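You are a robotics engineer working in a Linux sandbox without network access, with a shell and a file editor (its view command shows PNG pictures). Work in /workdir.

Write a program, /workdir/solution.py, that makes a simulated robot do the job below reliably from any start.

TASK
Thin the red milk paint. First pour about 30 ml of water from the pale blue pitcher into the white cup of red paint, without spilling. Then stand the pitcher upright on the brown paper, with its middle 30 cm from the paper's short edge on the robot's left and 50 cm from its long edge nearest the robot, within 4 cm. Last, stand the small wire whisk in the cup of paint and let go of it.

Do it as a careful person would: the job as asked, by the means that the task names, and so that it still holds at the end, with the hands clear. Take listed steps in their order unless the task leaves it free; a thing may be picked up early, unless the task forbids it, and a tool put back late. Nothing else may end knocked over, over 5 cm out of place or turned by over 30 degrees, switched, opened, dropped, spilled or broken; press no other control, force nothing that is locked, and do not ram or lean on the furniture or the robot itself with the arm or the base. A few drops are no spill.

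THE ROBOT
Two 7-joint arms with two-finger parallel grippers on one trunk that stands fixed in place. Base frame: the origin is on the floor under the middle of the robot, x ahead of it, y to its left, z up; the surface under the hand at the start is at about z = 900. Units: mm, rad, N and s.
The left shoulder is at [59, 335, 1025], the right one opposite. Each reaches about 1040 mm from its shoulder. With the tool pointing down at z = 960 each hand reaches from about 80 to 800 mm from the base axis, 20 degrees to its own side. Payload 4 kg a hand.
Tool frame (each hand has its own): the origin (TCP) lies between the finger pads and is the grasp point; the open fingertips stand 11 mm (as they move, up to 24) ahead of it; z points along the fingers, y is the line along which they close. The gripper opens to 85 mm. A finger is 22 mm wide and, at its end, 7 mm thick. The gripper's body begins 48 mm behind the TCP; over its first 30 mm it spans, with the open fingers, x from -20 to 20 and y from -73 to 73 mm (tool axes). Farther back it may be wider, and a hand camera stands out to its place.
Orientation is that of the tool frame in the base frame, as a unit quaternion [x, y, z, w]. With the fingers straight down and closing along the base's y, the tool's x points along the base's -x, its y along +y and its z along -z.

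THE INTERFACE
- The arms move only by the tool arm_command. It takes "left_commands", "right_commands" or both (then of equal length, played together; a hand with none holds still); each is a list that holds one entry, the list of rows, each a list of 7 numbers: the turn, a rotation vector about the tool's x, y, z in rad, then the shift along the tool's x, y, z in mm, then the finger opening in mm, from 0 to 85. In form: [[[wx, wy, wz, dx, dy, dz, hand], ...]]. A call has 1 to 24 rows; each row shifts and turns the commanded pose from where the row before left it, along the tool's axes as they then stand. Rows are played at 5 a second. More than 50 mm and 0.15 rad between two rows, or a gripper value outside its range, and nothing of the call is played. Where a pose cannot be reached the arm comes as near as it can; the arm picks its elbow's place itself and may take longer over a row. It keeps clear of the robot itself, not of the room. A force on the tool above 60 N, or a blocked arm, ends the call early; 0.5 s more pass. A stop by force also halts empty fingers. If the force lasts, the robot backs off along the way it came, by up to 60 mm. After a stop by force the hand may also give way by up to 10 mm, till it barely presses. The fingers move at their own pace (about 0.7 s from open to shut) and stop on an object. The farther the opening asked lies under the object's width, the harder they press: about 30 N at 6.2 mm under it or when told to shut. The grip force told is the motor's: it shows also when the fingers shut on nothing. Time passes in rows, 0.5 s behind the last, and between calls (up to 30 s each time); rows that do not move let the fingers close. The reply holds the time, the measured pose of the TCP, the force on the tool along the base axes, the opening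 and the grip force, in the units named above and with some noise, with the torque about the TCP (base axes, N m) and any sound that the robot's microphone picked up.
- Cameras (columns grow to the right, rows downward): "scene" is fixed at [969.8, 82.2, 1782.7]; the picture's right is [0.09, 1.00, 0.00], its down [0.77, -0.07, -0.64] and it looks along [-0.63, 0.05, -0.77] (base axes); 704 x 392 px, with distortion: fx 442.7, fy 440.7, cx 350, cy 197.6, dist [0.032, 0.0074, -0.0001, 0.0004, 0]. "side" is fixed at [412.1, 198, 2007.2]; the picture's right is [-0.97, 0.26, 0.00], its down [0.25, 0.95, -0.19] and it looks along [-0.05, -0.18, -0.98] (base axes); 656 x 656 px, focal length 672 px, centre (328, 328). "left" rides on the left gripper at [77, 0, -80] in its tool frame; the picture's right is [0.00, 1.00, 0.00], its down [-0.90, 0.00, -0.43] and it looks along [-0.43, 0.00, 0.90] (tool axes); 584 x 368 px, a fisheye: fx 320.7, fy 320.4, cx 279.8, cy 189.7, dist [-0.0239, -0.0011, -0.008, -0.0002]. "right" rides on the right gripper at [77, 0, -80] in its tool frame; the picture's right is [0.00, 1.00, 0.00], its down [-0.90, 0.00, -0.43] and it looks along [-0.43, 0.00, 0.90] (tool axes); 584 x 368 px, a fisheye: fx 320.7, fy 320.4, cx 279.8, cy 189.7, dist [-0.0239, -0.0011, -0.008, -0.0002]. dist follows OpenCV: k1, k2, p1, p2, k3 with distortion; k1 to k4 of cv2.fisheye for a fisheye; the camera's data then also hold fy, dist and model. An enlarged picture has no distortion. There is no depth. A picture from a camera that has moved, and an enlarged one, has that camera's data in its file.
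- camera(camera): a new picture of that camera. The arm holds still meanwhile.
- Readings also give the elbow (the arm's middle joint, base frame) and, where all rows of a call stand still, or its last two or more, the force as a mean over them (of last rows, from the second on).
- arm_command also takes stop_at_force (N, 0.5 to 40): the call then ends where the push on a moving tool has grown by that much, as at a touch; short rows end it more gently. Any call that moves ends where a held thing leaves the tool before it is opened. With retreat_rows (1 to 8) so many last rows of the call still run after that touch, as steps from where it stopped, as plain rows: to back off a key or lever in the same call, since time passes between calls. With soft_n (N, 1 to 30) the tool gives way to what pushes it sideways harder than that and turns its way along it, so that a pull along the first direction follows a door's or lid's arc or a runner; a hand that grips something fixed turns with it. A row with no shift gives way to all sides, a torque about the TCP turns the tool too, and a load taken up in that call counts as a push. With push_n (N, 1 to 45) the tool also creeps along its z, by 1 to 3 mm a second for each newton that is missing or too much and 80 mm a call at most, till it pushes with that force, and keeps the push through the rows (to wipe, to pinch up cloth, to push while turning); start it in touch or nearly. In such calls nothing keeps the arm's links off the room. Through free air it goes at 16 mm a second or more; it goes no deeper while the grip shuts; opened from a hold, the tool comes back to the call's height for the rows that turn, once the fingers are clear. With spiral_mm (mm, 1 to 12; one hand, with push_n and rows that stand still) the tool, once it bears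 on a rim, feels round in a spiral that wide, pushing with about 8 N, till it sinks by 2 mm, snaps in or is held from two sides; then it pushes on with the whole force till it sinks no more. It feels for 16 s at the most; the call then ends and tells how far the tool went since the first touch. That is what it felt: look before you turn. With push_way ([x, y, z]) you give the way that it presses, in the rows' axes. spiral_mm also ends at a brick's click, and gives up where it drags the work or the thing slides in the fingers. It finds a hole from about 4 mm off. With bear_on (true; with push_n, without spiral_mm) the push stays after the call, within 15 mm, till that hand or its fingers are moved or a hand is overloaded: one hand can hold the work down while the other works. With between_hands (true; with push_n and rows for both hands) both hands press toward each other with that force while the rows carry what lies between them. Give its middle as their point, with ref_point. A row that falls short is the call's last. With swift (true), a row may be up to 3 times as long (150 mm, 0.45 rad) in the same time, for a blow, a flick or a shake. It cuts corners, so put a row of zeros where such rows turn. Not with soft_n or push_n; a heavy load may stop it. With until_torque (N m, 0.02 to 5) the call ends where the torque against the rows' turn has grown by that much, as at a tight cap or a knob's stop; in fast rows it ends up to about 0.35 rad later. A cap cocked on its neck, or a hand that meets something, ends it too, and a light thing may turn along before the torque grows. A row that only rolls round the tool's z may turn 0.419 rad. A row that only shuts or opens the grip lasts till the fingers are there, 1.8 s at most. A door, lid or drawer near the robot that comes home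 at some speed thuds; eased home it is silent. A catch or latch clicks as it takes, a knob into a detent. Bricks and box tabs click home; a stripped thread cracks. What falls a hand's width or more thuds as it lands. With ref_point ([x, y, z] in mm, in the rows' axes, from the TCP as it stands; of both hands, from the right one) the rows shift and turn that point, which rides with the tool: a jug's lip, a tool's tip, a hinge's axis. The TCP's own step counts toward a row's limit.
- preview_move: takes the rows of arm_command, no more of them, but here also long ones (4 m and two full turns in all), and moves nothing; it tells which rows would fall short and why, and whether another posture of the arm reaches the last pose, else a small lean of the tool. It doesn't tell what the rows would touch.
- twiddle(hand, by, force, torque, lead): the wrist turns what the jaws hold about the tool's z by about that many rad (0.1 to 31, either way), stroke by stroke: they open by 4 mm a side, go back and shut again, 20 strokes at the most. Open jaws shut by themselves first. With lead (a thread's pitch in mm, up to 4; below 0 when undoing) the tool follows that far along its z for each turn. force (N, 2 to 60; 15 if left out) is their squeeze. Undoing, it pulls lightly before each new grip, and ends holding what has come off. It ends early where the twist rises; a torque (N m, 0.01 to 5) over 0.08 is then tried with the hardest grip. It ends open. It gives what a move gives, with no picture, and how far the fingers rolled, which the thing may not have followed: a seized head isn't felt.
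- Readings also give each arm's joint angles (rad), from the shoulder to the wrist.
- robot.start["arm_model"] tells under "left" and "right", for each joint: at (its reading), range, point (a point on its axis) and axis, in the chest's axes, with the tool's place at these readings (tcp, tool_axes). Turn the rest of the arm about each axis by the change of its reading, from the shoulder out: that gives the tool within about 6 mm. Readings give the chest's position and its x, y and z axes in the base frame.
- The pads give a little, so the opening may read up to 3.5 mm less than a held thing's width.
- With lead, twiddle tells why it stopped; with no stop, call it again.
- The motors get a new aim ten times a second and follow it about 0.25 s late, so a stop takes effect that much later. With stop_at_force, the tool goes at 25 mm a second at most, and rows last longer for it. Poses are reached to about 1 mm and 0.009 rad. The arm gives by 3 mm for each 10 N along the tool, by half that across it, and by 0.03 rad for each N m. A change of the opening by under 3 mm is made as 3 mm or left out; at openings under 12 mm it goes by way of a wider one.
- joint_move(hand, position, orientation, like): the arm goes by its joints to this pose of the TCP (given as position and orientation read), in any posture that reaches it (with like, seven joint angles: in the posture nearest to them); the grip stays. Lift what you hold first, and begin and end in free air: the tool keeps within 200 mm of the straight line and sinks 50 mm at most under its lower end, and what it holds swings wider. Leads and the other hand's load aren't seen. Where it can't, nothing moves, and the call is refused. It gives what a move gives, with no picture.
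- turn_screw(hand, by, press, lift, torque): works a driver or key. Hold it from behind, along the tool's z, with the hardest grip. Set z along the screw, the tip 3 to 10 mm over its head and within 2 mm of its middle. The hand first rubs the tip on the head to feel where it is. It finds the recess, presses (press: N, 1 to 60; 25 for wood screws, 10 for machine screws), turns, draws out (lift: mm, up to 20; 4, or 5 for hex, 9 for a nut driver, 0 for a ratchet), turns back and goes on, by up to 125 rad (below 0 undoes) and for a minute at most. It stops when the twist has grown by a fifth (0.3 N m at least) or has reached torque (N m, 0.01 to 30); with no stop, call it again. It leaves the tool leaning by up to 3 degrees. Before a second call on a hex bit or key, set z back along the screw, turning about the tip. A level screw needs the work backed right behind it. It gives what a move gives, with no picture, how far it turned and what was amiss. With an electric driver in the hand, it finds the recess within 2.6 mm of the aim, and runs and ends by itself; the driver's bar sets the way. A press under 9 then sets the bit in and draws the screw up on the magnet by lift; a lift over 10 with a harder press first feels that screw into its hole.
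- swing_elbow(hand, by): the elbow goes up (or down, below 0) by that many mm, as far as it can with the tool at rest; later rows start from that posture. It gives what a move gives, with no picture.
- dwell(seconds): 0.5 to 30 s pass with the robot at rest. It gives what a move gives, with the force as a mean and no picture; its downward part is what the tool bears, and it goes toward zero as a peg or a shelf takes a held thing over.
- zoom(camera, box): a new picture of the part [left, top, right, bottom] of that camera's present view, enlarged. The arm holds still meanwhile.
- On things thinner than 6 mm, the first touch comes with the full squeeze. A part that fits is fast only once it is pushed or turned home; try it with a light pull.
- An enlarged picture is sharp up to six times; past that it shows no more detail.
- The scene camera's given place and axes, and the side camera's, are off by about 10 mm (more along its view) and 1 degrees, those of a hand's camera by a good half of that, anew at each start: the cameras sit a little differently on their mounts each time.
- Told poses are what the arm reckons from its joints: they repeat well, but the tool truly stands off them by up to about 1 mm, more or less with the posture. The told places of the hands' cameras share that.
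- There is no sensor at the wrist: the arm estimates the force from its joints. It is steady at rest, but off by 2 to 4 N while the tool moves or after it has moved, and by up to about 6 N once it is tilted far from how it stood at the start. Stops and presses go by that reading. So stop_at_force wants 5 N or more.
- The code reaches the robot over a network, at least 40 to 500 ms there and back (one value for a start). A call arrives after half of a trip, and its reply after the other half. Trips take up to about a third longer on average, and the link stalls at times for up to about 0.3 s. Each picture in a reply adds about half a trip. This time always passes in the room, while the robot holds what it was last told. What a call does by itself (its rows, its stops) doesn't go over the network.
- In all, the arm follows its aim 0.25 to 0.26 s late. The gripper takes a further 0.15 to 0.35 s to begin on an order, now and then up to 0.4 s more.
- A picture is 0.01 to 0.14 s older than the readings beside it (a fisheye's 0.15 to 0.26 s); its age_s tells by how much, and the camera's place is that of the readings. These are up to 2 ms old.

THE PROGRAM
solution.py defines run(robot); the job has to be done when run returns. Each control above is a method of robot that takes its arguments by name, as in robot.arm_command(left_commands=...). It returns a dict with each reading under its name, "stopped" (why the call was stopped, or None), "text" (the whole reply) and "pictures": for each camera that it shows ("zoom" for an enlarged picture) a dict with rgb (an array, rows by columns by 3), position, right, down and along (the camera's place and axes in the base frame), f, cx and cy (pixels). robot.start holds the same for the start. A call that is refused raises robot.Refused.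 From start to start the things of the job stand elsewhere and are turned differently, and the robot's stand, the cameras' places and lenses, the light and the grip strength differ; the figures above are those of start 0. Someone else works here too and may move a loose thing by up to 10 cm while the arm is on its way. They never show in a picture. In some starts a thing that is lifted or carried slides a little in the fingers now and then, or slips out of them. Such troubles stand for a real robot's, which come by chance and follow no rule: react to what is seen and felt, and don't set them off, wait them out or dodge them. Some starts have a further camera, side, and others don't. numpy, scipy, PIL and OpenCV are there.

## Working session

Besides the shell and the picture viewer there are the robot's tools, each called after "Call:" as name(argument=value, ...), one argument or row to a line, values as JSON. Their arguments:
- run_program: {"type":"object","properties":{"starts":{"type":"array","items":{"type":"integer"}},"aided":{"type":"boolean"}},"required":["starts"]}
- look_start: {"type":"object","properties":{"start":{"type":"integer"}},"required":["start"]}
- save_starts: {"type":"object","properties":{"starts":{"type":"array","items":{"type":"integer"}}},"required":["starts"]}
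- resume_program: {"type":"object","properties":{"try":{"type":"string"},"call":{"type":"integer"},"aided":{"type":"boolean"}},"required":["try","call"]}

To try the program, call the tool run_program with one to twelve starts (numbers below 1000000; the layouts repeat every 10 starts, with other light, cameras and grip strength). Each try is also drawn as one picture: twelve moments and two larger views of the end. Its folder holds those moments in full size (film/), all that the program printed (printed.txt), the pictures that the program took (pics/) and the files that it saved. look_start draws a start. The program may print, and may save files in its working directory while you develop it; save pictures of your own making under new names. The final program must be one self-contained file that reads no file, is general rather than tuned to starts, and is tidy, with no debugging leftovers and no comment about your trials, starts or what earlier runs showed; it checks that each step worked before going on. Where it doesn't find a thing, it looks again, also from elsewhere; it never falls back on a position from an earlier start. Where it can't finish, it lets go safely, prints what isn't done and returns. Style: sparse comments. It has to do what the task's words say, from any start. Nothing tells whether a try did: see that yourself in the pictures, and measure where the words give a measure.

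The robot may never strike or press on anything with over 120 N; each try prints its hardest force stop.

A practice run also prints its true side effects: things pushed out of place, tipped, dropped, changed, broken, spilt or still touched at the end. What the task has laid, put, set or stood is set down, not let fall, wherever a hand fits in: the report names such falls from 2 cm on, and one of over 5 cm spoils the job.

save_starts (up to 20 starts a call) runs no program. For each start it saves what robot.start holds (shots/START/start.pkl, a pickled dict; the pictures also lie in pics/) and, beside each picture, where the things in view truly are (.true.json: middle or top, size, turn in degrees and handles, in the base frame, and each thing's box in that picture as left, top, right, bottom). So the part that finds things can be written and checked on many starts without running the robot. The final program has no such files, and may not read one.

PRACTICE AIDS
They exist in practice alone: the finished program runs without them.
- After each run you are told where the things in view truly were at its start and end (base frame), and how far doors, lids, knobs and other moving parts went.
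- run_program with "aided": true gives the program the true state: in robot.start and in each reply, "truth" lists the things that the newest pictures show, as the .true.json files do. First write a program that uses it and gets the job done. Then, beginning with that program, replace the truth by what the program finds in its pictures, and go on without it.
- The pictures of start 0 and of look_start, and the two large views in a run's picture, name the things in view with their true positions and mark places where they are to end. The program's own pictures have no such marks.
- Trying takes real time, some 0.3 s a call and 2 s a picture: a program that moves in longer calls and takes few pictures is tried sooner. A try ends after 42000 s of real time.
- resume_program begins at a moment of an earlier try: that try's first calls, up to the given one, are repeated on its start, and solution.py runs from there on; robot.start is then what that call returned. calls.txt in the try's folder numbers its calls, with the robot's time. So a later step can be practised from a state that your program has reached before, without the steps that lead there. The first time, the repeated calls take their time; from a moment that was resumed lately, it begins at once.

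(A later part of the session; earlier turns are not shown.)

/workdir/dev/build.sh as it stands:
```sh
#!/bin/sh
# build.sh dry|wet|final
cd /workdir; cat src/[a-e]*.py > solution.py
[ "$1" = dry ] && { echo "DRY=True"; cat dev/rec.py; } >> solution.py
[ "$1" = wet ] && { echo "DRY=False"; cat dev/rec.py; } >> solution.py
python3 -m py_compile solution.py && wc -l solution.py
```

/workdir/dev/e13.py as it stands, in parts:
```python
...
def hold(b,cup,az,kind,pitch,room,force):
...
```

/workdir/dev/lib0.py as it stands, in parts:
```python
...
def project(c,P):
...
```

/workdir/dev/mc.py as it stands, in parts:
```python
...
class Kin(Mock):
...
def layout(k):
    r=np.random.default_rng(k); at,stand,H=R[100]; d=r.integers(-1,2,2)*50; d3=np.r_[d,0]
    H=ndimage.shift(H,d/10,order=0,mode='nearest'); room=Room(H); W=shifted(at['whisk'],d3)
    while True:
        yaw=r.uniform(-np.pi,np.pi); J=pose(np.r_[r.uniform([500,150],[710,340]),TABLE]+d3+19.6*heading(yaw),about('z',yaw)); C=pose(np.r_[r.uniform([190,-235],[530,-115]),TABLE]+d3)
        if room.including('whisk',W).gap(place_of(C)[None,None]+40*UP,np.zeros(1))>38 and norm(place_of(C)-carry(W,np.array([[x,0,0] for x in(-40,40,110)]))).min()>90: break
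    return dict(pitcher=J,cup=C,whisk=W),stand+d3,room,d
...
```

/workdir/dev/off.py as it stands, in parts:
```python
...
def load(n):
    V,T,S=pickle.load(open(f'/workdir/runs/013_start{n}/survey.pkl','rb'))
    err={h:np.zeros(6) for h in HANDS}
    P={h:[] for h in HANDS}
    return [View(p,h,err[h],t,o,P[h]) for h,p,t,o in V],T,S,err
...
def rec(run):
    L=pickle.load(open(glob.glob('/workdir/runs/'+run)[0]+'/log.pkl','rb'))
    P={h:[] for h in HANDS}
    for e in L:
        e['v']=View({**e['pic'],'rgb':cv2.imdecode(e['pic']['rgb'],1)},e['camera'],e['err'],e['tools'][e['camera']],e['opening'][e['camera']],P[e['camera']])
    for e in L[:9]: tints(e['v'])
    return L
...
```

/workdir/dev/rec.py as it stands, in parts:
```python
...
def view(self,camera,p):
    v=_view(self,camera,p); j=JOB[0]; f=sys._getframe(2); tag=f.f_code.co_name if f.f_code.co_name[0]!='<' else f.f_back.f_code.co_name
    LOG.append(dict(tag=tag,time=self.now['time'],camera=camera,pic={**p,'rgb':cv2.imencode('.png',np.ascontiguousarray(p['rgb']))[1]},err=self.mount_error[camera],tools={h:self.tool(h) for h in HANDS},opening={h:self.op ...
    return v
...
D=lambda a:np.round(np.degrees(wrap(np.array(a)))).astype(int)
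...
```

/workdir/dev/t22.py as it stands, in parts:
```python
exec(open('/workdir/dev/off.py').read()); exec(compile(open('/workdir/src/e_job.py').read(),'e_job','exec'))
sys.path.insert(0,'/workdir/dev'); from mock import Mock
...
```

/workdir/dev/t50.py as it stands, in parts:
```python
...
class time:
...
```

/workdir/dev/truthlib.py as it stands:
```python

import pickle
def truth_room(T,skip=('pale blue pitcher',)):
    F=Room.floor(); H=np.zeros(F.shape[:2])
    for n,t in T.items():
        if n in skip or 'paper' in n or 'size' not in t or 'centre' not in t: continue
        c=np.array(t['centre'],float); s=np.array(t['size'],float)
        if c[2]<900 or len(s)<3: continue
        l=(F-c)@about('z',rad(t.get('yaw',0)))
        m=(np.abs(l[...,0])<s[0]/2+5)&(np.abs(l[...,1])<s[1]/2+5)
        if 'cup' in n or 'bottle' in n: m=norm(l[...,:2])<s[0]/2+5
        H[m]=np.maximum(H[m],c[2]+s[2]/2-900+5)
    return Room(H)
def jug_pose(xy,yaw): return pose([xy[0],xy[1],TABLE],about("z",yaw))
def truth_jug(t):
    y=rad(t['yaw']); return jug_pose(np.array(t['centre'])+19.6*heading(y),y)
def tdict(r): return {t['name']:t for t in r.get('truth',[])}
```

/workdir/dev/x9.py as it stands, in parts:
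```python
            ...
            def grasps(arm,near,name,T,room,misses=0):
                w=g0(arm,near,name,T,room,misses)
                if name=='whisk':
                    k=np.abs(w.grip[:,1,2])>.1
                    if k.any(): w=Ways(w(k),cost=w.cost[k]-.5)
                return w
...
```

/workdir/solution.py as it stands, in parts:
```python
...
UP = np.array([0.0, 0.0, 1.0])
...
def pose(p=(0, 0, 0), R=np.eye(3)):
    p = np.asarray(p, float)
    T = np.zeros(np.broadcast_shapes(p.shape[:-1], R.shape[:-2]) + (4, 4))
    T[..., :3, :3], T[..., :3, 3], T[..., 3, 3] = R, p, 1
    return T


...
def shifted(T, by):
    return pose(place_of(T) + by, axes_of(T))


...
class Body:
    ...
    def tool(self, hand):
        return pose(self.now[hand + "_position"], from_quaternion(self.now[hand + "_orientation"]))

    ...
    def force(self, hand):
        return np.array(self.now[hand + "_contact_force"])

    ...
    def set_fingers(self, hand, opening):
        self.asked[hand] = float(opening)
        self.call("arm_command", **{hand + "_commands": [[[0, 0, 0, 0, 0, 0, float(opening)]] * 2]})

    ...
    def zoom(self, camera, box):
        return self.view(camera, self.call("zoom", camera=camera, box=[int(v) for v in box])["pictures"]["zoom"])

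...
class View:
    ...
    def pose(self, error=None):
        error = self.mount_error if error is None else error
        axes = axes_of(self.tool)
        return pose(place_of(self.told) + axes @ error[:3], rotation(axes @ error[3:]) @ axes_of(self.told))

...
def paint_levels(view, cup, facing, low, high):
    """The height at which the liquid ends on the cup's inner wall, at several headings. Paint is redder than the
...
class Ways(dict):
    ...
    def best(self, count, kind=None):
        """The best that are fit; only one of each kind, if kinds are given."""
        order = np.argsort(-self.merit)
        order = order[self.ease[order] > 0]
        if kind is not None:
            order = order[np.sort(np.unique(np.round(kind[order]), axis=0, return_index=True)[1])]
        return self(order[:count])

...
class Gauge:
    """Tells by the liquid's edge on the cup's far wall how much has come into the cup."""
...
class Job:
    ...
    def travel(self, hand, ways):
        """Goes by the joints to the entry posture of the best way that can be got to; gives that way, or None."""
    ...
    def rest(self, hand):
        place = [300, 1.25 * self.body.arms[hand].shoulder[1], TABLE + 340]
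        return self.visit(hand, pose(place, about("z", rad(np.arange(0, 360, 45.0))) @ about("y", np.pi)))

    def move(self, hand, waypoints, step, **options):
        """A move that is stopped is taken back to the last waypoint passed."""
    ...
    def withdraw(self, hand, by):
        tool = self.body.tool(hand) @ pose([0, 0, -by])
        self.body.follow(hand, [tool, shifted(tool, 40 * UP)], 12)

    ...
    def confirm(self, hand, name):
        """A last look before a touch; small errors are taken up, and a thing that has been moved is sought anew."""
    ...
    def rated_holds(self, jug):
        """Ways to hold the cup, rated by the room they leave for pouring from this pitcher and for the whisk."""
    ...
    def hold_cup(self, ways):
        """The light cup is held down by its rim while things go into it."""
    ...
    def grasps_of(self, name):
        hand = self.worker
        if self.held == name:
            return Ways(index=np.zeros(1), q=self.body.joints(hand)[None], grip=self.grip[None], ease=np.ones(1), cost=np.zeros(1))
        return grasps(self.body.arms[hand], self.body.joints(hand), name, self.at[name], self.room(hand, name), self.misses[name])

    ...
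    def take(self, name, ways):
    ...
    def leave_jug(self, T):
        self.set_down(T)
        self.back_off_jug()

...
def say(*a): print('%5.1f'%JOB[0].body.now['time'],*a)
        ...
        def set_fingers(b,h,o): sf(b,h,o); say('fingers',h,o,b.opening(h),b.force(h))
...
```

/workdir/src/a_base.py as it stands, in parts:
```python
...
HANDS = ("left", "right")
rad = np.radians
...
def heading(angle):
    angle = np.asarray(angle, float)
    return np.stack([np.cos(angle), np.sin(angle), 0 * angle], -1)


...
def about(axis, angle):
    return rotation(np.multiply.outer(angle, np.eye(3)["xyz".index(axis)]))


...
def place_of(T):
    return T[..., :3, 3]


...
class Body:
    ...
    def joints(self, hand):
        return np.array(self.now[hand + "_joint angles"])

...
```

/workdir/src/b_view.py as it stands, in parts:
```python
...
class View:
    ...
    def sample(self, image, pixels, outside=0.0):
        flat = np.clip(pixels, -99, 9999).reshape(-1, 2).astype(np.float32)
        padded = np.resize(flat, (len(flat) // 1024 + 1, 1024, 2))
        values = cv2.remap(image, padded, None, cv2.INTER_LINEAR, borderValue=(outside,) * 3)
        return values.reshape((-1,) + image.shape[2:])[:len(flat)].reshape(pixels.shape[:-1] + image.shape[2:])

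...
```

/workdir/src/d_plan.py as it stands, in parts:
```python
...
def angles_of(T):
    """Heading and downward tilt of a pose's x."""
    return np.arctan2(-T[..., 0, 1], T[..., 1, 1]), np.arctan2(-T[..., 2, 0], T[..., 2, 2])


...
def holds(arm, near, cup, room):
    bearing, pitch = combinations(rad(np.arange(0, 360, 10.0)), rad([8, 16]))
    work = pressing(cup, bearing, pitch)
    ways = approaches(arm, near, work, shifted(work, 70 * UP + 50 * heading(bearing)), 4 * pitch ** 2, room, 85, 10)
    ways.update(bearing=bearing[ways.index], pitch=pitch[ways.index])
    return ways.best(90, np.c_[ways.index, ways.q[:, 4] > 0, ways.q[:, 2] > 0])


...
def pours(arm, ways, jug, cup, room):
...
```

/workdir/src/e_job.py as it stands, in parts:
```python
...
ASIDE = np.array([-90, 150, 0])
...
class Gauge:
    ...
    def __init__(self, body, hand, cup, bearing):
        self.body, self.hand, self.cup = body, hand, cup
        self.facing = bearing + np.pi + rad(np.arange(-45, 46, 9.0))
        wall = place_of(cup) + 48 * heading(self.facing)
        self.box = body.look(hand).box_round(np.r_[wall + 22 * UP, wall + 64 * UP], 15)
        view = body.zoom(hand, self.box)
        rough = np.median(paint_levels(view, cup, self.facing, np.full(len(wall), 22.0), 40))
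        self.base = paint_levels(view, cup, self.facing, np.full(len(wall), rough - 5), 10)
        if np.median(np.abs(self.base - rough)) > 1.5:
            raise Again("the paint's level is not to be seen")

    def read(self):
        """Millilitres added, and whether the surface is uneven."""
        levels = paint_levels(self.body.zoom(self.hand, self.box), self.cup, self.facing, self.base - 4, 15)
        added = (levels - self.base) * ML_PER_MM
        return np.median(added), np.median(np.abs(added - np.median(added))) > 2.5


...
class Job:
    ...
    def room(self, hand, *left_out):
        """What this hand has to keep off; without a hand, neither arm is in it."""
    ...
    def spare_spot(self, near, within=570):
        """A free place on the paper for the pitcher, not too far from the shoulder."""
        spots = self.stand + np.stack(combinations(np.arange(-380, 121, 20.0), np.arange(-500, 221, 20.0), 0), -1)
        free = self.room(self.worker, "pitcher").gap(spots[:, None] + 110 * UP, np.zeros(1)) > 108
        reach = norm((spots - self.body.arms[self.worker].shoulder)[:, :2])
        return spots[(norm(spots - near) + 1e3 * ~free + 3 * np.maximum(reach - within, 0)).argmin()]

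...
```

```bash
cd /workdir; python3 - <<'E'
import pickle
for n in (900,906,908):
    C=pickle.load(open('/workdir/runs/047_start%d/calls.pkl'%n,'rb'))
    print(n,' | '.join('%.1f r%.0f %s'%(s1-s0,r,[x for x in st if x not in('follow','move','shift','attempt','run','call')][0]) for s0,s1,r,nm,st in C if 'slide_jug' in st and nm not in('camera',)))
E
cat > dev/x10.py <<'E'

def fine(g,n=3):
    r=np.array([(paint_levels(g.body.zoom(g.hand,g.box),g.cup,g.facing,g.base-4,9)-g.base)*7.1 for _ in range(n)]).mean(0); m=np.median(r)
    return np.clip(r,m-1,m+1).mean()
def pour(j):
    import os
    b=j.body; n=int(os.getcwd().split('start')[-1]); h=j.holder; v=(n//10)%2
    ways=j.rated_holds(j.at['pitcher']); j.rest(j.worker); j.hold_cup(ways)
    g=Gauge(b,h,j.at['cup'],j.hold.bearing); say('X zero %.2f %.2f'%(fine(g),fine(g)))
    W=j.grasps_of('whisk').best(8); way=j.travel('left',W); b.set_fingers('left',25)
    G=j.at['whisk']@way.grip; j.move('left',[G@pose([0,0,-50])],20); j.confirm('left','whisk'); G=j.at['whisk']@way.grip; say('X near %.2f'%fine(g))
    def T(f,*a,**k):
        t=time.time(); s=b.now['time']; f(*a,**k); return '%.0f/%.1f'%(time.time()-t,b.now['time']-s)
    for d in (30,20,12,8,5,3,0): say('X at',d,T(b.follow,'left',[G@pose([0,0,-d])],5),T(b.wait,1),'%.1f'%fine(g,1),b.force('left'))
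    for k in range(5):
        o=[T(b.follow,'left',[G],5,stop_at_force=9),'%.1f'%fine(g,1),T(b.set_fingers,'left',22),T(b.set_fingers,'left',0),'%.1f'%fine(g,1),T(b.follow,'left',[shifted(G,22*UP)],5),T(b.wait,1),'up %.2f'%fine(g)]
        o+=[T(b.follow,'left',[G],5),T(b.set_fingers,'left',25),T(b.follow,'left',[G@pose([0,0,-50])],10),T(b.wait,1),'back %.2f'%fine(g)]; say('X whisk',k,*o)
    j.withdraw('left',60); j.rest('left'); say('X rest %.2f'%fine(g))
    j.take('pitcher',j.grasps_of('pitcher').best(8)); say('X jug %.2f'%fine(g)); P=j.at['pitcher']; G=b.tool('left')
    for k in range(5):
        o=[T(j.set_down,P),'%.1f'%fine(g,1),T(b.wait,1),'down %.2f'%fine(g),T(b.set_fingers,'left',0),T(b.follow,'left',[G],5),T(b.wait,1),'up %.2f'%fine(g)]; j.held='pitcher'; say('X jug',k,*o)
    j.leave_jug(P)
_r2=run
def run(robot):
    global attempt
    if robot.start.get('truth'):
        Job.pour=pour; Job.stand_jug=Job.stand_whisk=Job.clear_off=lambda s:None
        a=attempt; attempt=lambda step,tries=8:a(step,1 if step.__name__=='pour' else tries)
    _r2(robot)
E
sh dev/build.sh wet; cat dev/x10.py >> solution.py; python3 -m py_compile solution.py; (nohup python3 dev/mc1.py "range(140,175)" > dev/mc_c.txt 2>&1 &)
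```

```text
900 13.7 r21 jump | 1.8 r3 set_fingers | 1.3 r2 close_in | 1.7 r2 close_in | 3.3 r5 close_in | 1.5 r2 set_fingers | 1.5 r6 set_fingers | 4.3 r48 slide_jug | 1.7 r4 set_fingers | 3.0 r8 back_off_jug | 2.2 r5 withdraw
906 13.5 r19 jump | 1.9 r3 set_fingers | 1.4 r2 close_in | 1.9 r2 close_in | 3.9 r5 close_in | 1.6 r2 set_fingers | 1.7 r6 set_fingers | 5.6 r67 slide_jug | 2.7 r24 slide_jug | 1.8 r6 set_fingers | 2.5 r6 back_off_jug | 2.7 r5 withdraw
908 14.0 r19 jump | 1.6 r3 set_fingers | 1.2 r2 close_in | 1.3 r2 close_in | 3.0 r4 close_in | 1.4 r2 set_fingers | 1.4 r6 set_fingers | 3.9 r43 slide_jug | 2.4 r10 set_fingers | 2.2 r5 back_off_jug | 1.9 r4 withdraw
1789 solution.py
```

Call:
run_program(
  starts=[910,912,915,919],
  aided=true,
)

```text
start 910: the program ran to its end; ended at 375 s after 264 calls; force stops 0; side effects: paint cup is still touched; picture: runs/048_start910/film.png
truly, at the start (base frame, mm): pale blue pitcher middle [627.0, 249.0, 978.0], turned 99.0 degrees; paint cup middle [358.0, -216.0, 938.0], turned -148.0 degrees; papered table top top [540.0, -350.0, 900.0], turned -90.0 degrees; mini whisk middle [316.0, -49.0, 912.0], turned -6.0 degrees; white mixing cup middle [280.0, 545.0, 938.0], turned -90.0 degrees; kitchen scale tare button middle [238.0, 679.0, 919.0], slid to -0.0 (shut 0.0, open 2.0); bottle cap middle [326.0, 273.0, 1030.0], turned -28.0 degrees; powder spoon middle [475.0, 650.0, 909.0], turned -87.0 degrees; kitchen scale middle [320.0, 740.0, 909.0], turned -86.0 degrees; two-inch paint brush middle [405.0, 7.0, 907.0], turned 4.0 degrees; yellow mixing cup middle [580.0, 550.0, 938.0], turned -90.0 degrees; bonding agent bottle middle [326.0, 273.0, 967.0], turned -28.0 degrees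; kraft paper sheet middle [534.0, -366.0, 900.0], its own corners [[172.0, 361.0, 900.0], [165.0, -1089.0, 900.0], [887.0, -1094.0, 900.0], [888.0, 385.0, 900.0]], 100% lying open; powder tub middle [590.0, 760.0, 943.0], turned -55.0 degrees; mixer switch middle [424.0, 872.0, 933.0], slid to 0.0 (shut 0.0, open 12.0); cordless paint mixer middle [423.0, 872.0, 915.0], turned -90.0 degrees
truly, at the end (base frame, mm): pale blue pitcher middle [628.0, 250.0, 978.0], turned 101.0 degrees; paint cup middle [358.0, -216.0, 938.0], turned -148.0 degrees; papered table top top [540.0, -350.0, 900.0], turned -90.0 degrees; mini whisk middle [319.0, -47.0, 912.0], turned -6.0 degrees; kraft paper sheet middle [534.0, -366.0, 900.0], its own corners [[172.0, 361.0, 900.0], [165.0, -1089.0, 900.0], [887.0, -1094.0, 900.0], [888.0, 385.0, 900.0]], 100% lying open; two-inch paint brush middle [405.0, 7.0, 907.0], turned 4.0 degrees; half-painted board middle [504.0, -475.0, 910.0], turned -21.0 degrees; bottle cap middle [325.0, 272.0, 1030.0], turned -28.0 degrees; used measuring scoop middle [356.0, 181.0, 918.0], turned -90.0 degrees; bonding agent bottle middle [326.0, 272.0, 967.0], turned -28.0 degrees; yellow mixing cup middle [580.0, 550.0, 938.0], turned -90.0 degrees; jar lid middle [760.0, 570.0, 999.0], turned -70.0 degrees; blue paint jar middle [760.0, 570.0, 951.0], turned -70.0 degrees
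truly, parts that move: kitchen scale tare button slides from 0 (shut) to 2 (open) mm: -0 at the start, -0 to -0 on the way, -0 at the end; mixer switch slides from 0 (shut) to 12 (open) mm: 0 at the start, 0 to 0 on the way, 0 at the end

start 912: the program ran to its end; ended at 304 s after 268 calls; force stops 0; side effects: paint cup is still touched; picture: runs/048_start912/film.png
truly, at the start (base frame, mm): pale blue pitcher middle [535.0, 141.0, 978.0], turned -105.0 degrees; paint cup middle [521.0, -184.0, 938.0], turned 108.0 degrees; papered table top top [540.0, -400.0, 900.0], turned -90.0 degrees; mini whisk middle [316.0, -99.0, 912.0], turned -6.0 degrees; bottle cap middle [326.0, 223.0, 1030.0], turned -28.0 degrees; bonding agent bottle middle [326.0, 223.0, 967.0], turned -28.0 degrees; used measuring scoop middle [356.0, 131.0, 918.0], turned -90.0 degrees; two-inch paint brush middle [405.0, -43.0, 907.0], turned 4.0 degrees; kraft paper sheet middle [534.0, -416.0, 900.0], its own corners [[172.0, 311.0, 900.0], [165.0, -1139.0, 900.0], [887.0, -1144.0, 900.0], [888.0, 335.0, 900.0]], 100% lying open
truly, at the end (base frame, mm): pale blue pitcher middle [534.0, 142.0, 978.0], turned -106.0 degrees; paint cup middle [521.0, -185.0, 938.0], turned 108.0 degrees; papered table top top [540.0, -400.0, 900.0], turned -90.0 degrees; mini whisk middle [317.0, -97.0, 912.0], turned -6.0 degrees; two-inch paint brush middle [405.0, -44.0, 907.0], turned 4.0 degrees; kraft paper sheet middle [534.0, -416.0, 901.0], its own corners [[169.0, 307.0, 900.0], [167.0, -1140.0, 900.0], [889.0, -1143.0, 900.0], [885.0, 336.0, 900.0]], 100% lying open; bottle cap middle [322.0, 219.0, 1030.0], turned -27.0 degrees; bonding agent bottle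 middle [322.0, 219.0, 967.0], turned -27.0 degrees; used measuring scoop middle [354.0, 128.0, 918.0], turned -89.0 degrees; half-painted board middle [505.0, -524.0, 910.0], turned -21.0 degrees; yellow mixing cup middle [580.0, 500.0, 938.0], turned -90.0 degrees; jar lid middle [760.0, 520.0, 999.0], turned -70.0 degrees
truly, parts that move: kitchen scale tare button slides from 0 (shut) to 2 (open) mm: -0 at the start, -0 to -0 on the way, -0 at the end

start 915: the program ran to its end; ended at 320 s after 264 calls; force stops 0; side effects: paint cup is still touched; picture: runs/048_start915/film.png
truly, at the start (base frame, mm): pale blue pitcher middle [552.0, 197.0, 978.0], turned 75.0 degrees; paint cup middle [357.0, -229.0, 938.0], turned -89.0 degrees; papered table top top [540.0, -350.0, 900.0], turned -90.0 degrees; mini whisk middle [316.0, -49.0, 912.0], turned -6.0 degrees; bottle cap middle [326.0, 273.0, 1030.0], turned -28.0 degrees; used measuring scoop middle [356.0, 181.0, 918.0], turned -90.0 degrees; two-inch paint brush middle [405.0, 7.0, 907.0], turned 4.0 degrees; bonding agent bottle middle [326.0, 273.0, 967.0], turned -28.0 degrees; kraft paper sheet middle [534.0, -366.0, 900.0], its own corners [[172.0, 361.0, 900.0], [165.0, -1089.0, 900.0], [887.0, -1094.0, 900.0], [888.0, 385.0, 900.0]], 100% lying open
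truly, at the end (base frame, mm): pale blue pitcher middle [553.0, 196.0, 978.0], turned 77.0 degrees; paint cup middle [357.0, -228.0, 938.0], turned -89.0 degrees; papered table top top [540.0, -350.0, 900.0], turned -90.0 degrees; mini whisk middle [317.0, -49.0, 912.0], turned -6.0 degrees; kraft paper sheet middle [534.0, -366.0, 900.0], its own corners [[172.0, 361.0, 900.0], [165.0, -1089.0, 900.0], [887.0, -1094.0, 900.0], [888.0, 385.0, 900.0]], 100% lying open; bottle cap middle [325.0, 272.0, 1030.0], turned -28.0 degrees; two-inch paint brush middle [405.0, 7.0, 907.0], turned 4.0 degrees; half-painted board middle [504.0, -474.0, 910.0], turned -21.0 degrees; used measuring scoop middle [356.0, 181.0, 918.0], turned -90.0 degrees; bonding agent bottle middle [325.0, 272.0, 967.0], turned -28.0 degrees; yellow mixing cup middle [580.0, 550.0, 938.0], turned -90.0 degrees
truly, parts that move: kitchen scale tare button slides from 0 (shut) to 2 (open) mm: -0 at the start, -0 to -0 on the way, -0 at the end

start 919: the program ran to its end; ended at 367 s after 269 calls; force stops 0; side effects: paint cup is still touched; picture: runs/048_start919/film.png
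truly, at the start (base frame, mm): pale blue pitcher middle [562.0, 248.0, 978.0], turned -61.0 degrees; paint cup middle [524.0, -175.0, 938.0], turned -102.0 degrees; papered table top top [540.0, -400.0, 900.0], turned -90.0 degrees; mini whisk middle [316.0, -99.0, 912.0], turned -6.0 degrees; white mixing cup middle [280.0, 495.0, 938.0], turned -90.0 degrees; kitchen scale tare button middle [238.0, 629.0, 919.0], slid to -0.0 (shut 0.0, open 2.0); kitchen scale middle [320.0, 690.0, 909.0], turned -86.0 degrees; powder spoon middle [475.0, 600.0, 909.0], turned -87.0 degrees; two-inch paint brush middle [405.0, -43.0, 907.0], turned 4.0 degrees; yellow mixing cup middle [580.0, 500.0, 938.0], turned -90.0 degrees; bottle cap middle [326.0, 223.0, 1030.0], turned -28.0 degrees; mixer switch middle [424.0, 822.0, 933.0], slid to 0.0 (shut 0.0, open 12.0); cordless paint mixer middle [423.0, 822.0, 915.0], turned -90.0 degrees; powder tub middle [590.0, 710.0, 943.0], turned -55.0 degrees; bonding agent bottle middle [326.0, 223.0, 967.0], turned -28.0 degrees; used measuring scoop middle [356.0, 131.0, 918.0], turned -90.0 degrees
truly, at the end (base frame, mm): pale blue pitcher middle [562.0, 248.0, 978.0], turned -64.0 degrees; paint cup middle [524.0, -175.0, 938.0], turned -102.0 degrees; papered table top top [540.0, -400.0, 900.0], turned -90.0 degrees; mini whisk middle [317.0, -101.0, 912.0], turned -6.0 degrees; two-inch paint brush middle [405.0, -43.0, 907.0], turned 4.0 degrees; bottle cap middle [326.0, 223.0, 1030.0], turned -28.0 degrees; kraft paper sheet middle [534.0, -416.0, 900.0], its own corners [[172.0, 310.0, 900.0], [165.0, -1139.0, 900.0], [887.0, -1144.0, 900.0], [888.0, 335.0, 900.0]], 100% lying open; bonding agent bottle middle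 [326.0, 223.0, 967.0], turned -28.0 degrees; used measuring scoop middle [356.0, 131.0, 918.0], turned -90.0 degrees; yellow mixing cup middle [580.0, 500.0, 938.0], turned -90.0 degrees; half-painted board middle [504.0, -524.0, 910.0], turned -21.0 degrees; jar lid middle [760.0, 520.0, 999.0], turned -70.0 degrees; powder spoon middle [475.0, 600.0, 909.0], turned -87.0 degrees; white mixing cup middle [280.0, 495.0, 938.0], turned -90.0 degrees; blue paint jar middle [760.0, 520.0, 951.0], turned -70.0 degrees
truly, parts that move: kitchen scale tare button slides from 0 (shut) to 2 (open) mm: -0 at the start, -0 to -0 on the way, -0 at the end; mixer switch slides from 0 (shut) to 12 (open) mm: 0 at the start, 0 to 0 on the way, 0 at the end
```

```bash
cd /workdir; for D in runs/048*; do echo "== $D"; grep " X " $D/out.txt | cut -c7-170; done | head -90
```

```text
== runs/048_start910
X zero 0.13 -0.56
X near -0.45
X at 30 3/3.6 2/1.9 -0.9 [-0.9  0.1  0.9]
X at 20 2/1.9 2/1.7 -0.3 [-0.7 -0.8  0.8]
X at 12 5/1.8 3/1.8 0.3 [0.4 1.5 1.4]
X at 8 6/1.5 3/1.9 0.7 [0.2 0.8 0.3]
X at 5 5/1.4 3/2.0 0.9 [-1.2 -0.1  1.1]
X at 3 5/1.5 15/1.8 1.0 [-0.8  0.   2.3]
X at 0 15/1.5 18/1.8 1.0 [-3.2  1.7  8.7]
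X whisk 0 11/1.5 0.9 10/2.2 12/1.9 1.4 11/2.1 2/1.8 up 1.60 5/2.9 10/2.0 3/1.8 2/1.8 back 1.29
X whisk 1 7/4.3 1.6 9/2.2 13/2.0 1.0 10/2.1 2/1.9 up 1.46 6/3.0 9/2.2 4/1.8 2/1.8 back 1.46
X whisk 2 8/4.6 1.2 7/1.7 6/1.8 3.4 5/2.3 2/1.8 up 3.70 6/3.3 9/2.0 3/1.8 2/1.8 back 4.58
X whisk 3 8/4.6 4.6 6/1.7 3/1.8 5.3 5/2.1 2/1.8 up 4.94 5/3.2 5/2.3 4/1.8 2/1.8 back 4.90
X whisk 4 8/4.6 4.5 9/2.3 7/1.8 4.7 4/2.1 2/1.8 up 4.79 6/3.3 8/2.1 4/1.8 2/1.8 back 5.36
X rest 5.21
X jug 5.30
X jug 0 20/8.6 3.6 2/2.4 down 4.14 3/3.7 5/1.7 2/1.8 up 4.28
X jug 1 20/8.3 2.5 2/2.4 down 2.31 9/3.7 8/1.6 2/1.9 up 1.52
X jug 2 23/8.5 2.9 2/2.2 down 2.43 8/3.8 10/1.6 3/1.8 up 3.23
X jug 3 23/9.0 2.5 2/2.3 down 2.16 3/3.3 7/1.9 3/1.8 up 2.87
X jug 4 23/8.6 3.6 2/2.3 down 3.70 5/3.7 7/2.4 2/1.9 up 3.70
== runs/048_start912
X zero 0.04 -0.00
X near -0.01
X at 30 2/2.1 2/1.6 -0.6 [ 1.  -0.5  1.4]
X at 20 2/1.3 2/1.6 -0.2 [-0.1 -0.3  1.7]
X at 12 3/1.1 2/1.6 -1.1 [ 0.7 -0.5  0.9]
X at 8 4/0.9 2/1.5 -1.5 [ 0.9 -0.3  1.1]
X at 5 4/1.0 2/1.5 -1.8 [ 0.5 -1.2  1.8]
X at 3 3/0.9 2/1.6 1.9 [ 1.8 -0.4 -0.1]
X at 0 4/0.9 13/1.6 0.8 [ 0.1 -0.1  3.4]
X whisk 0 7/0.9 0.8 9/1.1 22/1.6 1.3 15/1.5 2/1.6 up 0.91 11/1.8 8/1.7 4/1.8 1/1.6 back 2.02
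X whisk 1 6/2.9 1.4 5/1.1 11/1.4 1.0 9/1.5 2/1.6 up 1.66 7/1.9 9/2.0 4/1.6 1/1.6 back 0.75
X whisk 2 8/3.3 0.9 5/1.1 8/1.4 1.0 6/1.5 2/1.5 up 0.94 7/2.0 9/1.8 4/1.6 1/1.5 back 1.58
X whisk 3 6/3.0 1.1 7/1.5 9/1.6 1.0 8/1.5 2/1.6 up 1.23 6/1.8 8/1.7 5/1.6 1/1.6 back 0.48
X whisk 4 6/3.0 0.3 8/1.5 10/1.5 0.6 10/1.7 2/1.5 up 0.16 8/2.0 10/1.8 4/1.6 1/1.6 back 1.04
X rest -1.27
X jug -1.17
X jug 0 26/6.9 -0.6 2/1.6 down -0.40 2/2.5 8/1.9 2/1.6 up -0.60
X jug 1 23/6.6 -0.8 2/1.7 down -0.66 5/2.5 6/1.8 2/1.5 up -0.64
X jug 2 22/7.3 0.3 2/1.7 down 0.18 7/2.3 10/2.3 2/1.5 up -0.18
X jug 3 25/6.5 -0.0 2/1.7 down 0.06 9/2.5 10/1.6 5/1.5 up -0.11
X jug 4 21/5.5 -0.4 2/1.7 down -0.11 5/2.5 7/1.6 5/1.5 up -0.11
== runs/048_start915
X zero -0.17 -0.59
X near -0.29
X at 30 2/2.4 2/1.6 -0.6 [0.4 1.8 1. ]
X at 20 2/1.6 2/1.6 -0.1 [0.1 2.  1.1]
X at 12 4/1.3 3/1.7 1.9 [0.6 1.4 0.7]
X at 8 4/1.0 2/1.7 1.9 [0.1 1.1 0.9]
X at 5 4/1.0 2/1.6 0.7 [-0.1  1.9  1.3]
X at 3 4/1.1 2/1.6 0.9 [0.1 1.9 1.6]
X at 0 6/1.1 22/1.6 1.4 [-2.2  1.3  6.8]
X whisk 0 13/1.1 1.3 23/1.5 23/1.8 2.1 8/1.6 2/1.7 up 0.82 6/2.1 8/1.9 3/1.6 1/1.6 back 2.00
X whisk 1 5/3.4 2.0 6/1.4 11/1.9 2.2 7/1.6 2/1.7 up 1.64 5/2.1 7/1.8 3/1.7 1/1.6 back 2.81
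X whisk 2 8/3.8 2.8 6/1.4 8/1.4 2.9 7/1.7 2/1.6 up 2.40 6/2.4 9/2.0 3/1.7 1/1.6 back 3.25
X whisk 3 8/3.7 2.9 6/1.3 9/1.6 2.9 7/1.7 2/1.6 up 2.86 6/2.4 8/1.8 3/1.6 1/1.7 back 2.31
X whisk 4 8/3.6 2.6 8/1.8 9/1.6 2.7 7/1.7 2/1.6 up 2.41 6/2.3 9/1.9 3/1.6 1/1.7 back 1.93
X rest 2.25
X jug 3.10
X jug 0 18/6.8 3.4 2/1.8 down 3.12 5/2.8 5/1.5 2/1.6 up 2.70
X jug 1 19/6.9 3.1 2/1.9 down 3.29 4/2.9 6/1.6 2/1.6 up 2.00
X jug 2 19/7.1 1.1 2/1.8 down 0.95 4/2.9 6/1.7 2/1.6 up 1.89
X jug 3 17/6.9 0.6 2/1.9 down 0.87 3/2.9 7/1.6 2/1.6 up 0.52
X jug 4 17/7.0 0.8 2/1.8 down 0.61 3/2.8 7/1.8 2/1.6 up 1.66
== runs/048_start919
X zero -0.30 -0.63
X near -1.28
X at 30 2/3.6 2/1.8 -1.6 [0.  0.7 0.1]
X at 20 2/1.9 2/1.8 -1.0 [ 0.3  0.6 -0.4]
X at 12 5/1.7 2/1.8 0.0 [ 0.3 -0.1  0.8]
X at 8 4/1.4 2/1.8 0.3 [0.4 0.1 0.7]
X at 5 4/1.5 2/1.8 1.0 [0.3 0.4 0.2]
X at 3 5/1.5 3/1.8 0.4 [1.7 0.5 0.9]
X at 0 5/1.5 16/1.8 0.9 [0.7 1.8 5.7]
X whisk 0 15/1.5 0.7 17/2.3 15/2.0 0.7 9/2.1 2/1.8 up 0.48 7/3.2 12/2.2 4/1.8 1/1.8 back -0.67
X whisk 1 7/4.3 -0.0 10/2.1 10/1.8 -0.0 10/2.1 2/1.8 up 0.13 8/3.2 13/2.1 7/1.8 2/1.8 back -0.26
X whisk 2 7/4.2 0.6 9/2.1 10/1.8 0.3 10/2.2 3/1.8 up 0.21 7/3.0 11/2.0 5/1.8 2/1.8 back 0.35
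X whisk 3 8/4.6 -0.1 5/1.7 7/1.6 -0.3 9/2.1 2/1.8 up -0.88 8/3.2 12/2.1 7/2.0 2/1.8 back -0.26
X whisk 4 7/4.2 0.0 8/1.9 14/2.4 -0.1 11/2.0 2/1.9 up -0.68 8/3.0 11/1.6 8/1.8 2/1.8 back 0.67
X rest 0.98
X jug 2.12
X jug 0 17/8.2 2.4 2/2.2 down 2.40 9/3.8 9/1.6 3/2.0 up 4.32
X jug 1 18/8.0 4.1 2/2.3 down 3.71 5/3.8 7/1.6 3/1.8 up 3.42
X jug 2 18/7.9 2.2 2/2.3 down 2.13 3/3.8 6/1.5 3/1.8 up 3.82
X jug 3 19/8.0 2.1 2/2.3 down 2.45 4/3.9 7/1.6 4/1.8 up 2.15
X jug 4 21/8.1 2.8 2/2.3 down 2.97 10/3.7 10/1.6 3/1.8 up 1.16
```

```bash
cd /workdir; cat dev/off.py | head -30; cat > dev/t73.py <<'E'
exec(open('/workdir/dev/joblib.py').read())
L=rec('047_start904'); G=[e for e in L if e['tag']=='__init__']
ims=[]
for e in G:
    im=cv2.imdecode(e['pic']['rgb'],1); print(e['time'],im.shape); ims.append(cv2.resize(im,(584,368))[...,::-1])
cv2.imwrite('/workdir/dev/g904.png',np.vstack([np.hstack(ims[:2]),np.hstack(ims[2:4])]))
E
python3 dev/t73.py; cut -c1-250 dev/mc_c.txt | grep -v "put OK $"; wc -l dev/mc_c.txt
```

```text
import pickle,sys,time,glob
for f in sorted(glob.glob('/workdir/src/[a-d]*.py')): exec(compile(open(f).read(),f,'exec'))
def load(n):
    V,T,S=pickle.load(open(f'/workdir/runs/013_start{n}/survey.pkl','rb'))
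    err={h:np.zeros(6) for h in HANDS}
    P={h:[] for h in HANDS}
    return [View(p,h,err[h],t,o,P[h]) for h,p,t,o in V],T,S,err
def mont(ims,cols,name='m.png',s=1):
    ims=[np.clip(i,0,255).astype(np.uint8) for i in ims]; ims=[np.dstack([i]*3) if i.ndim==2 else i for i in ims]
    H=max(i.shape[0] for i in ims); W=max(i.shape[1] for i in ims); ims=[np.pad(i,((0,H-i.shape[0]),(0,W-i.shape[1]),(0,0))) for i in ims]
    while len(ims)%cols: ims.append(ims[0]*0)
    im=np.vstack([np.hstack(ims[i:i+cols]) for i in range(0,len(ims),cols)])[...,::-1]
    cv2.imwrite('/workdir/dev/'+name,cv2.resize(im,None,fx=s,fy=s,interpolation=cv2.INTER_AREA))
def cal(n):
    V,T,S,err=load(n); E=pickle.load(open('/workdir/dev/errs.pkl','rb'))[n]
    for h in HANDS: err[h][:]=E[h]
    return V,T,S
exec(open('/workdir/dev/truthlib.py').read())
def rec(run):
    L=pickle.load(open(glob.glob('/workdir/runs/'+run)[0]+'/log.pkl','rb'))
    P={h:[] for h in HANDS}
    for e in L:
        e['v']=View({**e['pic'],'rgb':cv2.imdecode(e['pic']['rgb'],1)},e['camera'],e['err'],e['tools'][e['camera']],e['opening'][e['camera']],P[e['camera']])
    for e in L[:9]: tints(e['v'])
    return L
def label(im,t):
    im=np.ascontiguousarray(np.clip(im,0,255).astype(np.uint8)); cv2.putText(im,t,(4,22),0,.7,(255,255,0),2); return im
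def draw(im,v,T,shape,col=(255,0,0)):
    pts,_=outline(v,T,shape)
    for p in v.project(carry(T,pts)).clip(-9,2000): cv2.circle(im,tuple(p.astype(int)),1,col,-1)
153.9 (368, 584, 3)
153.9 (584, 584, 3)
230.9 (368, 584, 3)
230.9 (584, 584, 3)
24 dev/mc_c.txt
```

View /workdir/dev/g904.png

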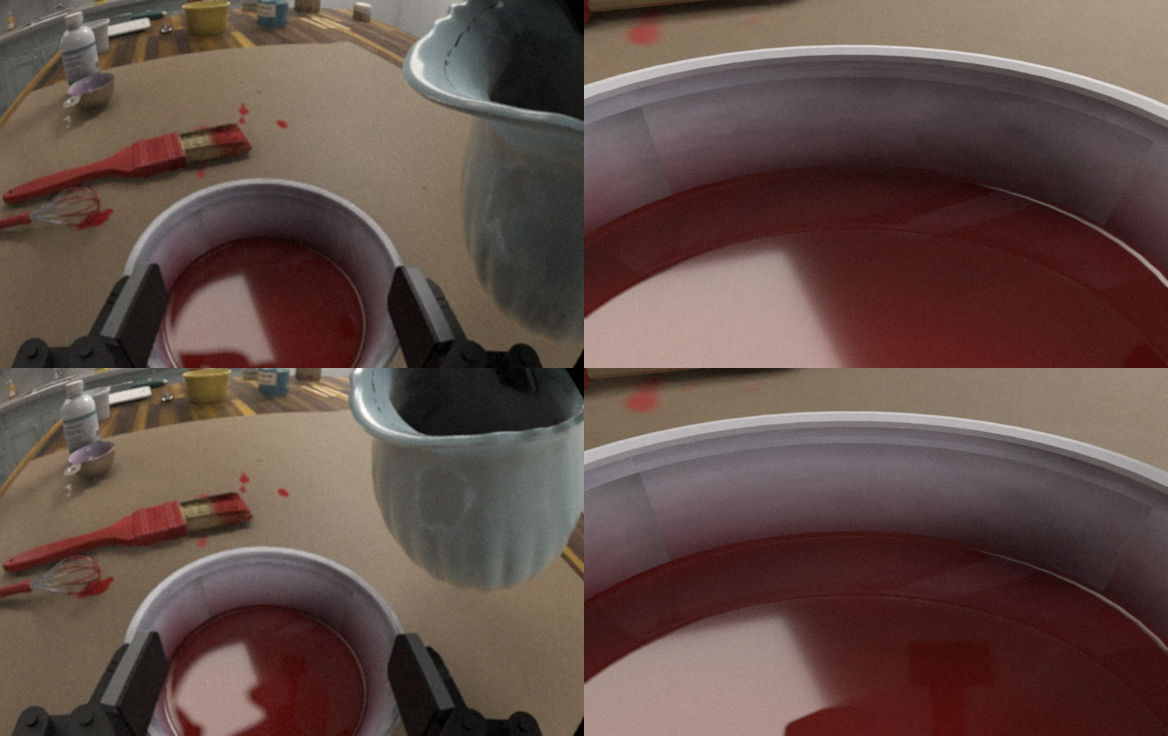

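```bash
cd /workdir; cat > dev/t74.py <<'E'
exec(open('/workdir/dev/joblib.py').read())
def prof(view, cup, facing, low, high):
    heights = low[:, None] + np.arange(0, high, 0.05)
    directions = heading(facing[:, None] + rad(np.linspace(-4, 4, 15)))
    points = place_of(cup) + directions[:, :, None] * (43 + 0.11 * heights)[:, None, :, None] + heights[:, None, :, None] * UP
    rgb = view.sample(view.rgb, view.project(points)) + 4
    return np.median(np.log(rgb[..., 0] / rgb[..., 1]), 1)
L=rec('047_start904'); G=[e for e in L if e['tag']=='__init__'][1::2]
for e in G:
    f=e['bearing']+np.pi+rad(np.arange(-45,46,9.)); c=e['at']['cup']; r=paint_levels(e['v'],c,f,np.full(11,22.),40); print(r)
    print(prof(e['v'],c,f,np.full(11,22.),40)[::2,::40].round(1))
E
python3 dev/t74.py
```

```text
[38.05 38.3  38.55 39.1  41.85 42.25 42.6  42.95 43.4  43.95 44.55]
[[1.  0.9 0.9 0.9 1.  1.  1.  1.  0.6 0.7 0.4 0.3 0.3 0.3 0.3 0.2 0.2 0.2 0.2 0.2]
 [1.  1.  1.  1.  0.9 0.8 0.8 0.7 0.7 0.6 0.5 0.5 0.4 0.4 0.3 0.3 0.3 0.2 0.2 0.2]
 [0.9 1.  1.  1.  1.  0.9 0.9 0.8 0.9 0.8 0.6 0.5 0.4 0.4 0.3 0.3 0.3 0.2 0.2 0.2]
 [0.9 0.8 0.8 0.8 0.8 0.8 0.8 0.8 0.8 0.8 0.7 0.5 0.4 0.3 0.3 0.3 0.3 0.2 0.2 0.2]
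 [0.9 0.8 0.8 0.8 0.8 0.8 0.8 0.8 0.9 0.9 1.  0.5 0.5 0.4 0.3 0.3 0.3 0.2 0.2 0.2]
 [0.9 0.9 0.8 0.8 0.8 0.8 0.8 0.8 0.9 0.9 0.9 1.2 0.3 0.3 0.3 0.3 0.2 0.2 0.2 0.2]]
[38.9  39.05 39.4  42.4  42.65 43.   43.3  43.7  44.2  44.6  45.15]
[[1.  1.  0.9 1.  1.  1.  1.  1.  1.  0.2 0.4 0.3 0.3 0.3 0.3 0.3 0.2 0.2 0.2 0.2]
 [0.9 0.9 0.9 0.8 0.8 0.8 0.8 0.7 0.8 0.3 0.6 0.5 0.4 0.3 0.3 0.3 0.2 0.2 0.2 0.2]
 [0.8 0.7 0.9 0.9 0.8 0.9 0.8 0.9 1.  1.  0.9 0.5 0.4 0.3 0.3 0.2 0.2 0.2 0.2 0.1]
 [0.8 0.8 0.7 0.8 0.7 0.8 0.8 0.8 0.9 0.9 1.  0.5 0.4 0.3 0.3 0.2 0.2 0.2 0.2 0.1]
 [0.8 0.7 0.7 0.7 0.7 0.8 0.8 0.8 0.9 0.9 0.8 0.9 0.5 0.4 0.3 0.3 0.3 0.2 0.2 0.2]
 [0.9 0.9 0.8 0.8 0.8 0.8 0.8 0.8 0.9 1.  0.9 1.1 0.3 0.3 0.3 0.3 0.2 0.2 0.2 0.2]]
```

```bash
cd /workdir; python3 - <<'E'
p='src/e_job.py'; s=open(p).read()
s=s.replace("if np.median(np.abs(self.base - rough)) > 1.5:","if abs(np.median(self.base) - rough) > 2 or np.median(np.abs(np.diff(self.base))) > 1.2:")
open(p,'w').write(s)
E
cat > dev/t75.py <<'E'
exec(open('/workdir/dev/mc.py').read().split("if __name__")[0])
k=int(sys.argv[1]); at,stand,room,d=layout(k); j=Job(Kin()); j.at=dict(at); j.stand=stand; j.fixed=room; print(stand,place_of(at['cup']))
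for h in HANDS: j.rest(h)
h=holds(j.body.arms['right'],j.body.joints('right'),at['cup'],j.room(None,'cup','pitcher')); print(' holds',sorted(set(zip(D(h.bearing).tolist(),h.ease.round(1).tolist()))))
arm=j.body.arms['left']
for P in (at['pitcher'],*[pose(j.spare_spot(stand+ASIDE),about('z',rad(y))) for y in range(-180,180,45)]):
    o=pours(arm,grasps(arm,j.body.joints('left'),'pitcher',P,j.room(None,'pitcher')),P,at['cup'],j.room(None,'pitcher','cup'))
    print(place_of(P).round(),D(angles_of(P)[0]),len(o.ease),o.top,np.unique(D(o.yaw)),'%.2f'%j.rated_holds(P).top)
E
timeout 550 python3 dev/t75.py 126
```

```text
[612.28  16.76 900.  ] [ 181.83 -272.67  900.  ]
 holds [(-60, 0.0), (-50, 0.1), (-50, 0.2), (-30, 0.3)]
[446. 293. 900.] 159 12 -0.027405787500935364 [123] -2.00
[512. 157. 900.] -180 34 0.33457674162183015 [120] -2.00
[512. 157. 900.] -135 95 0.24191476370337894 [117 129] -2.00
[512. 157. 900.] -90 25 -0.05704369548898436 [126] -2.00
[512. 157. 900.] -45 49 0.05493567964845664 [123] -2.00
[512. 157. 900.] 0 10 -0.07766175460590652 [120] -2.00
[512. 157. 900.] 45 0 -2.0 [] -2.00
[512. 157. 900.] 90 0 -2.0 [] -2.00
[512. 157. 900.] 135 5 0.03253512554116689 [123] -2.00
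```

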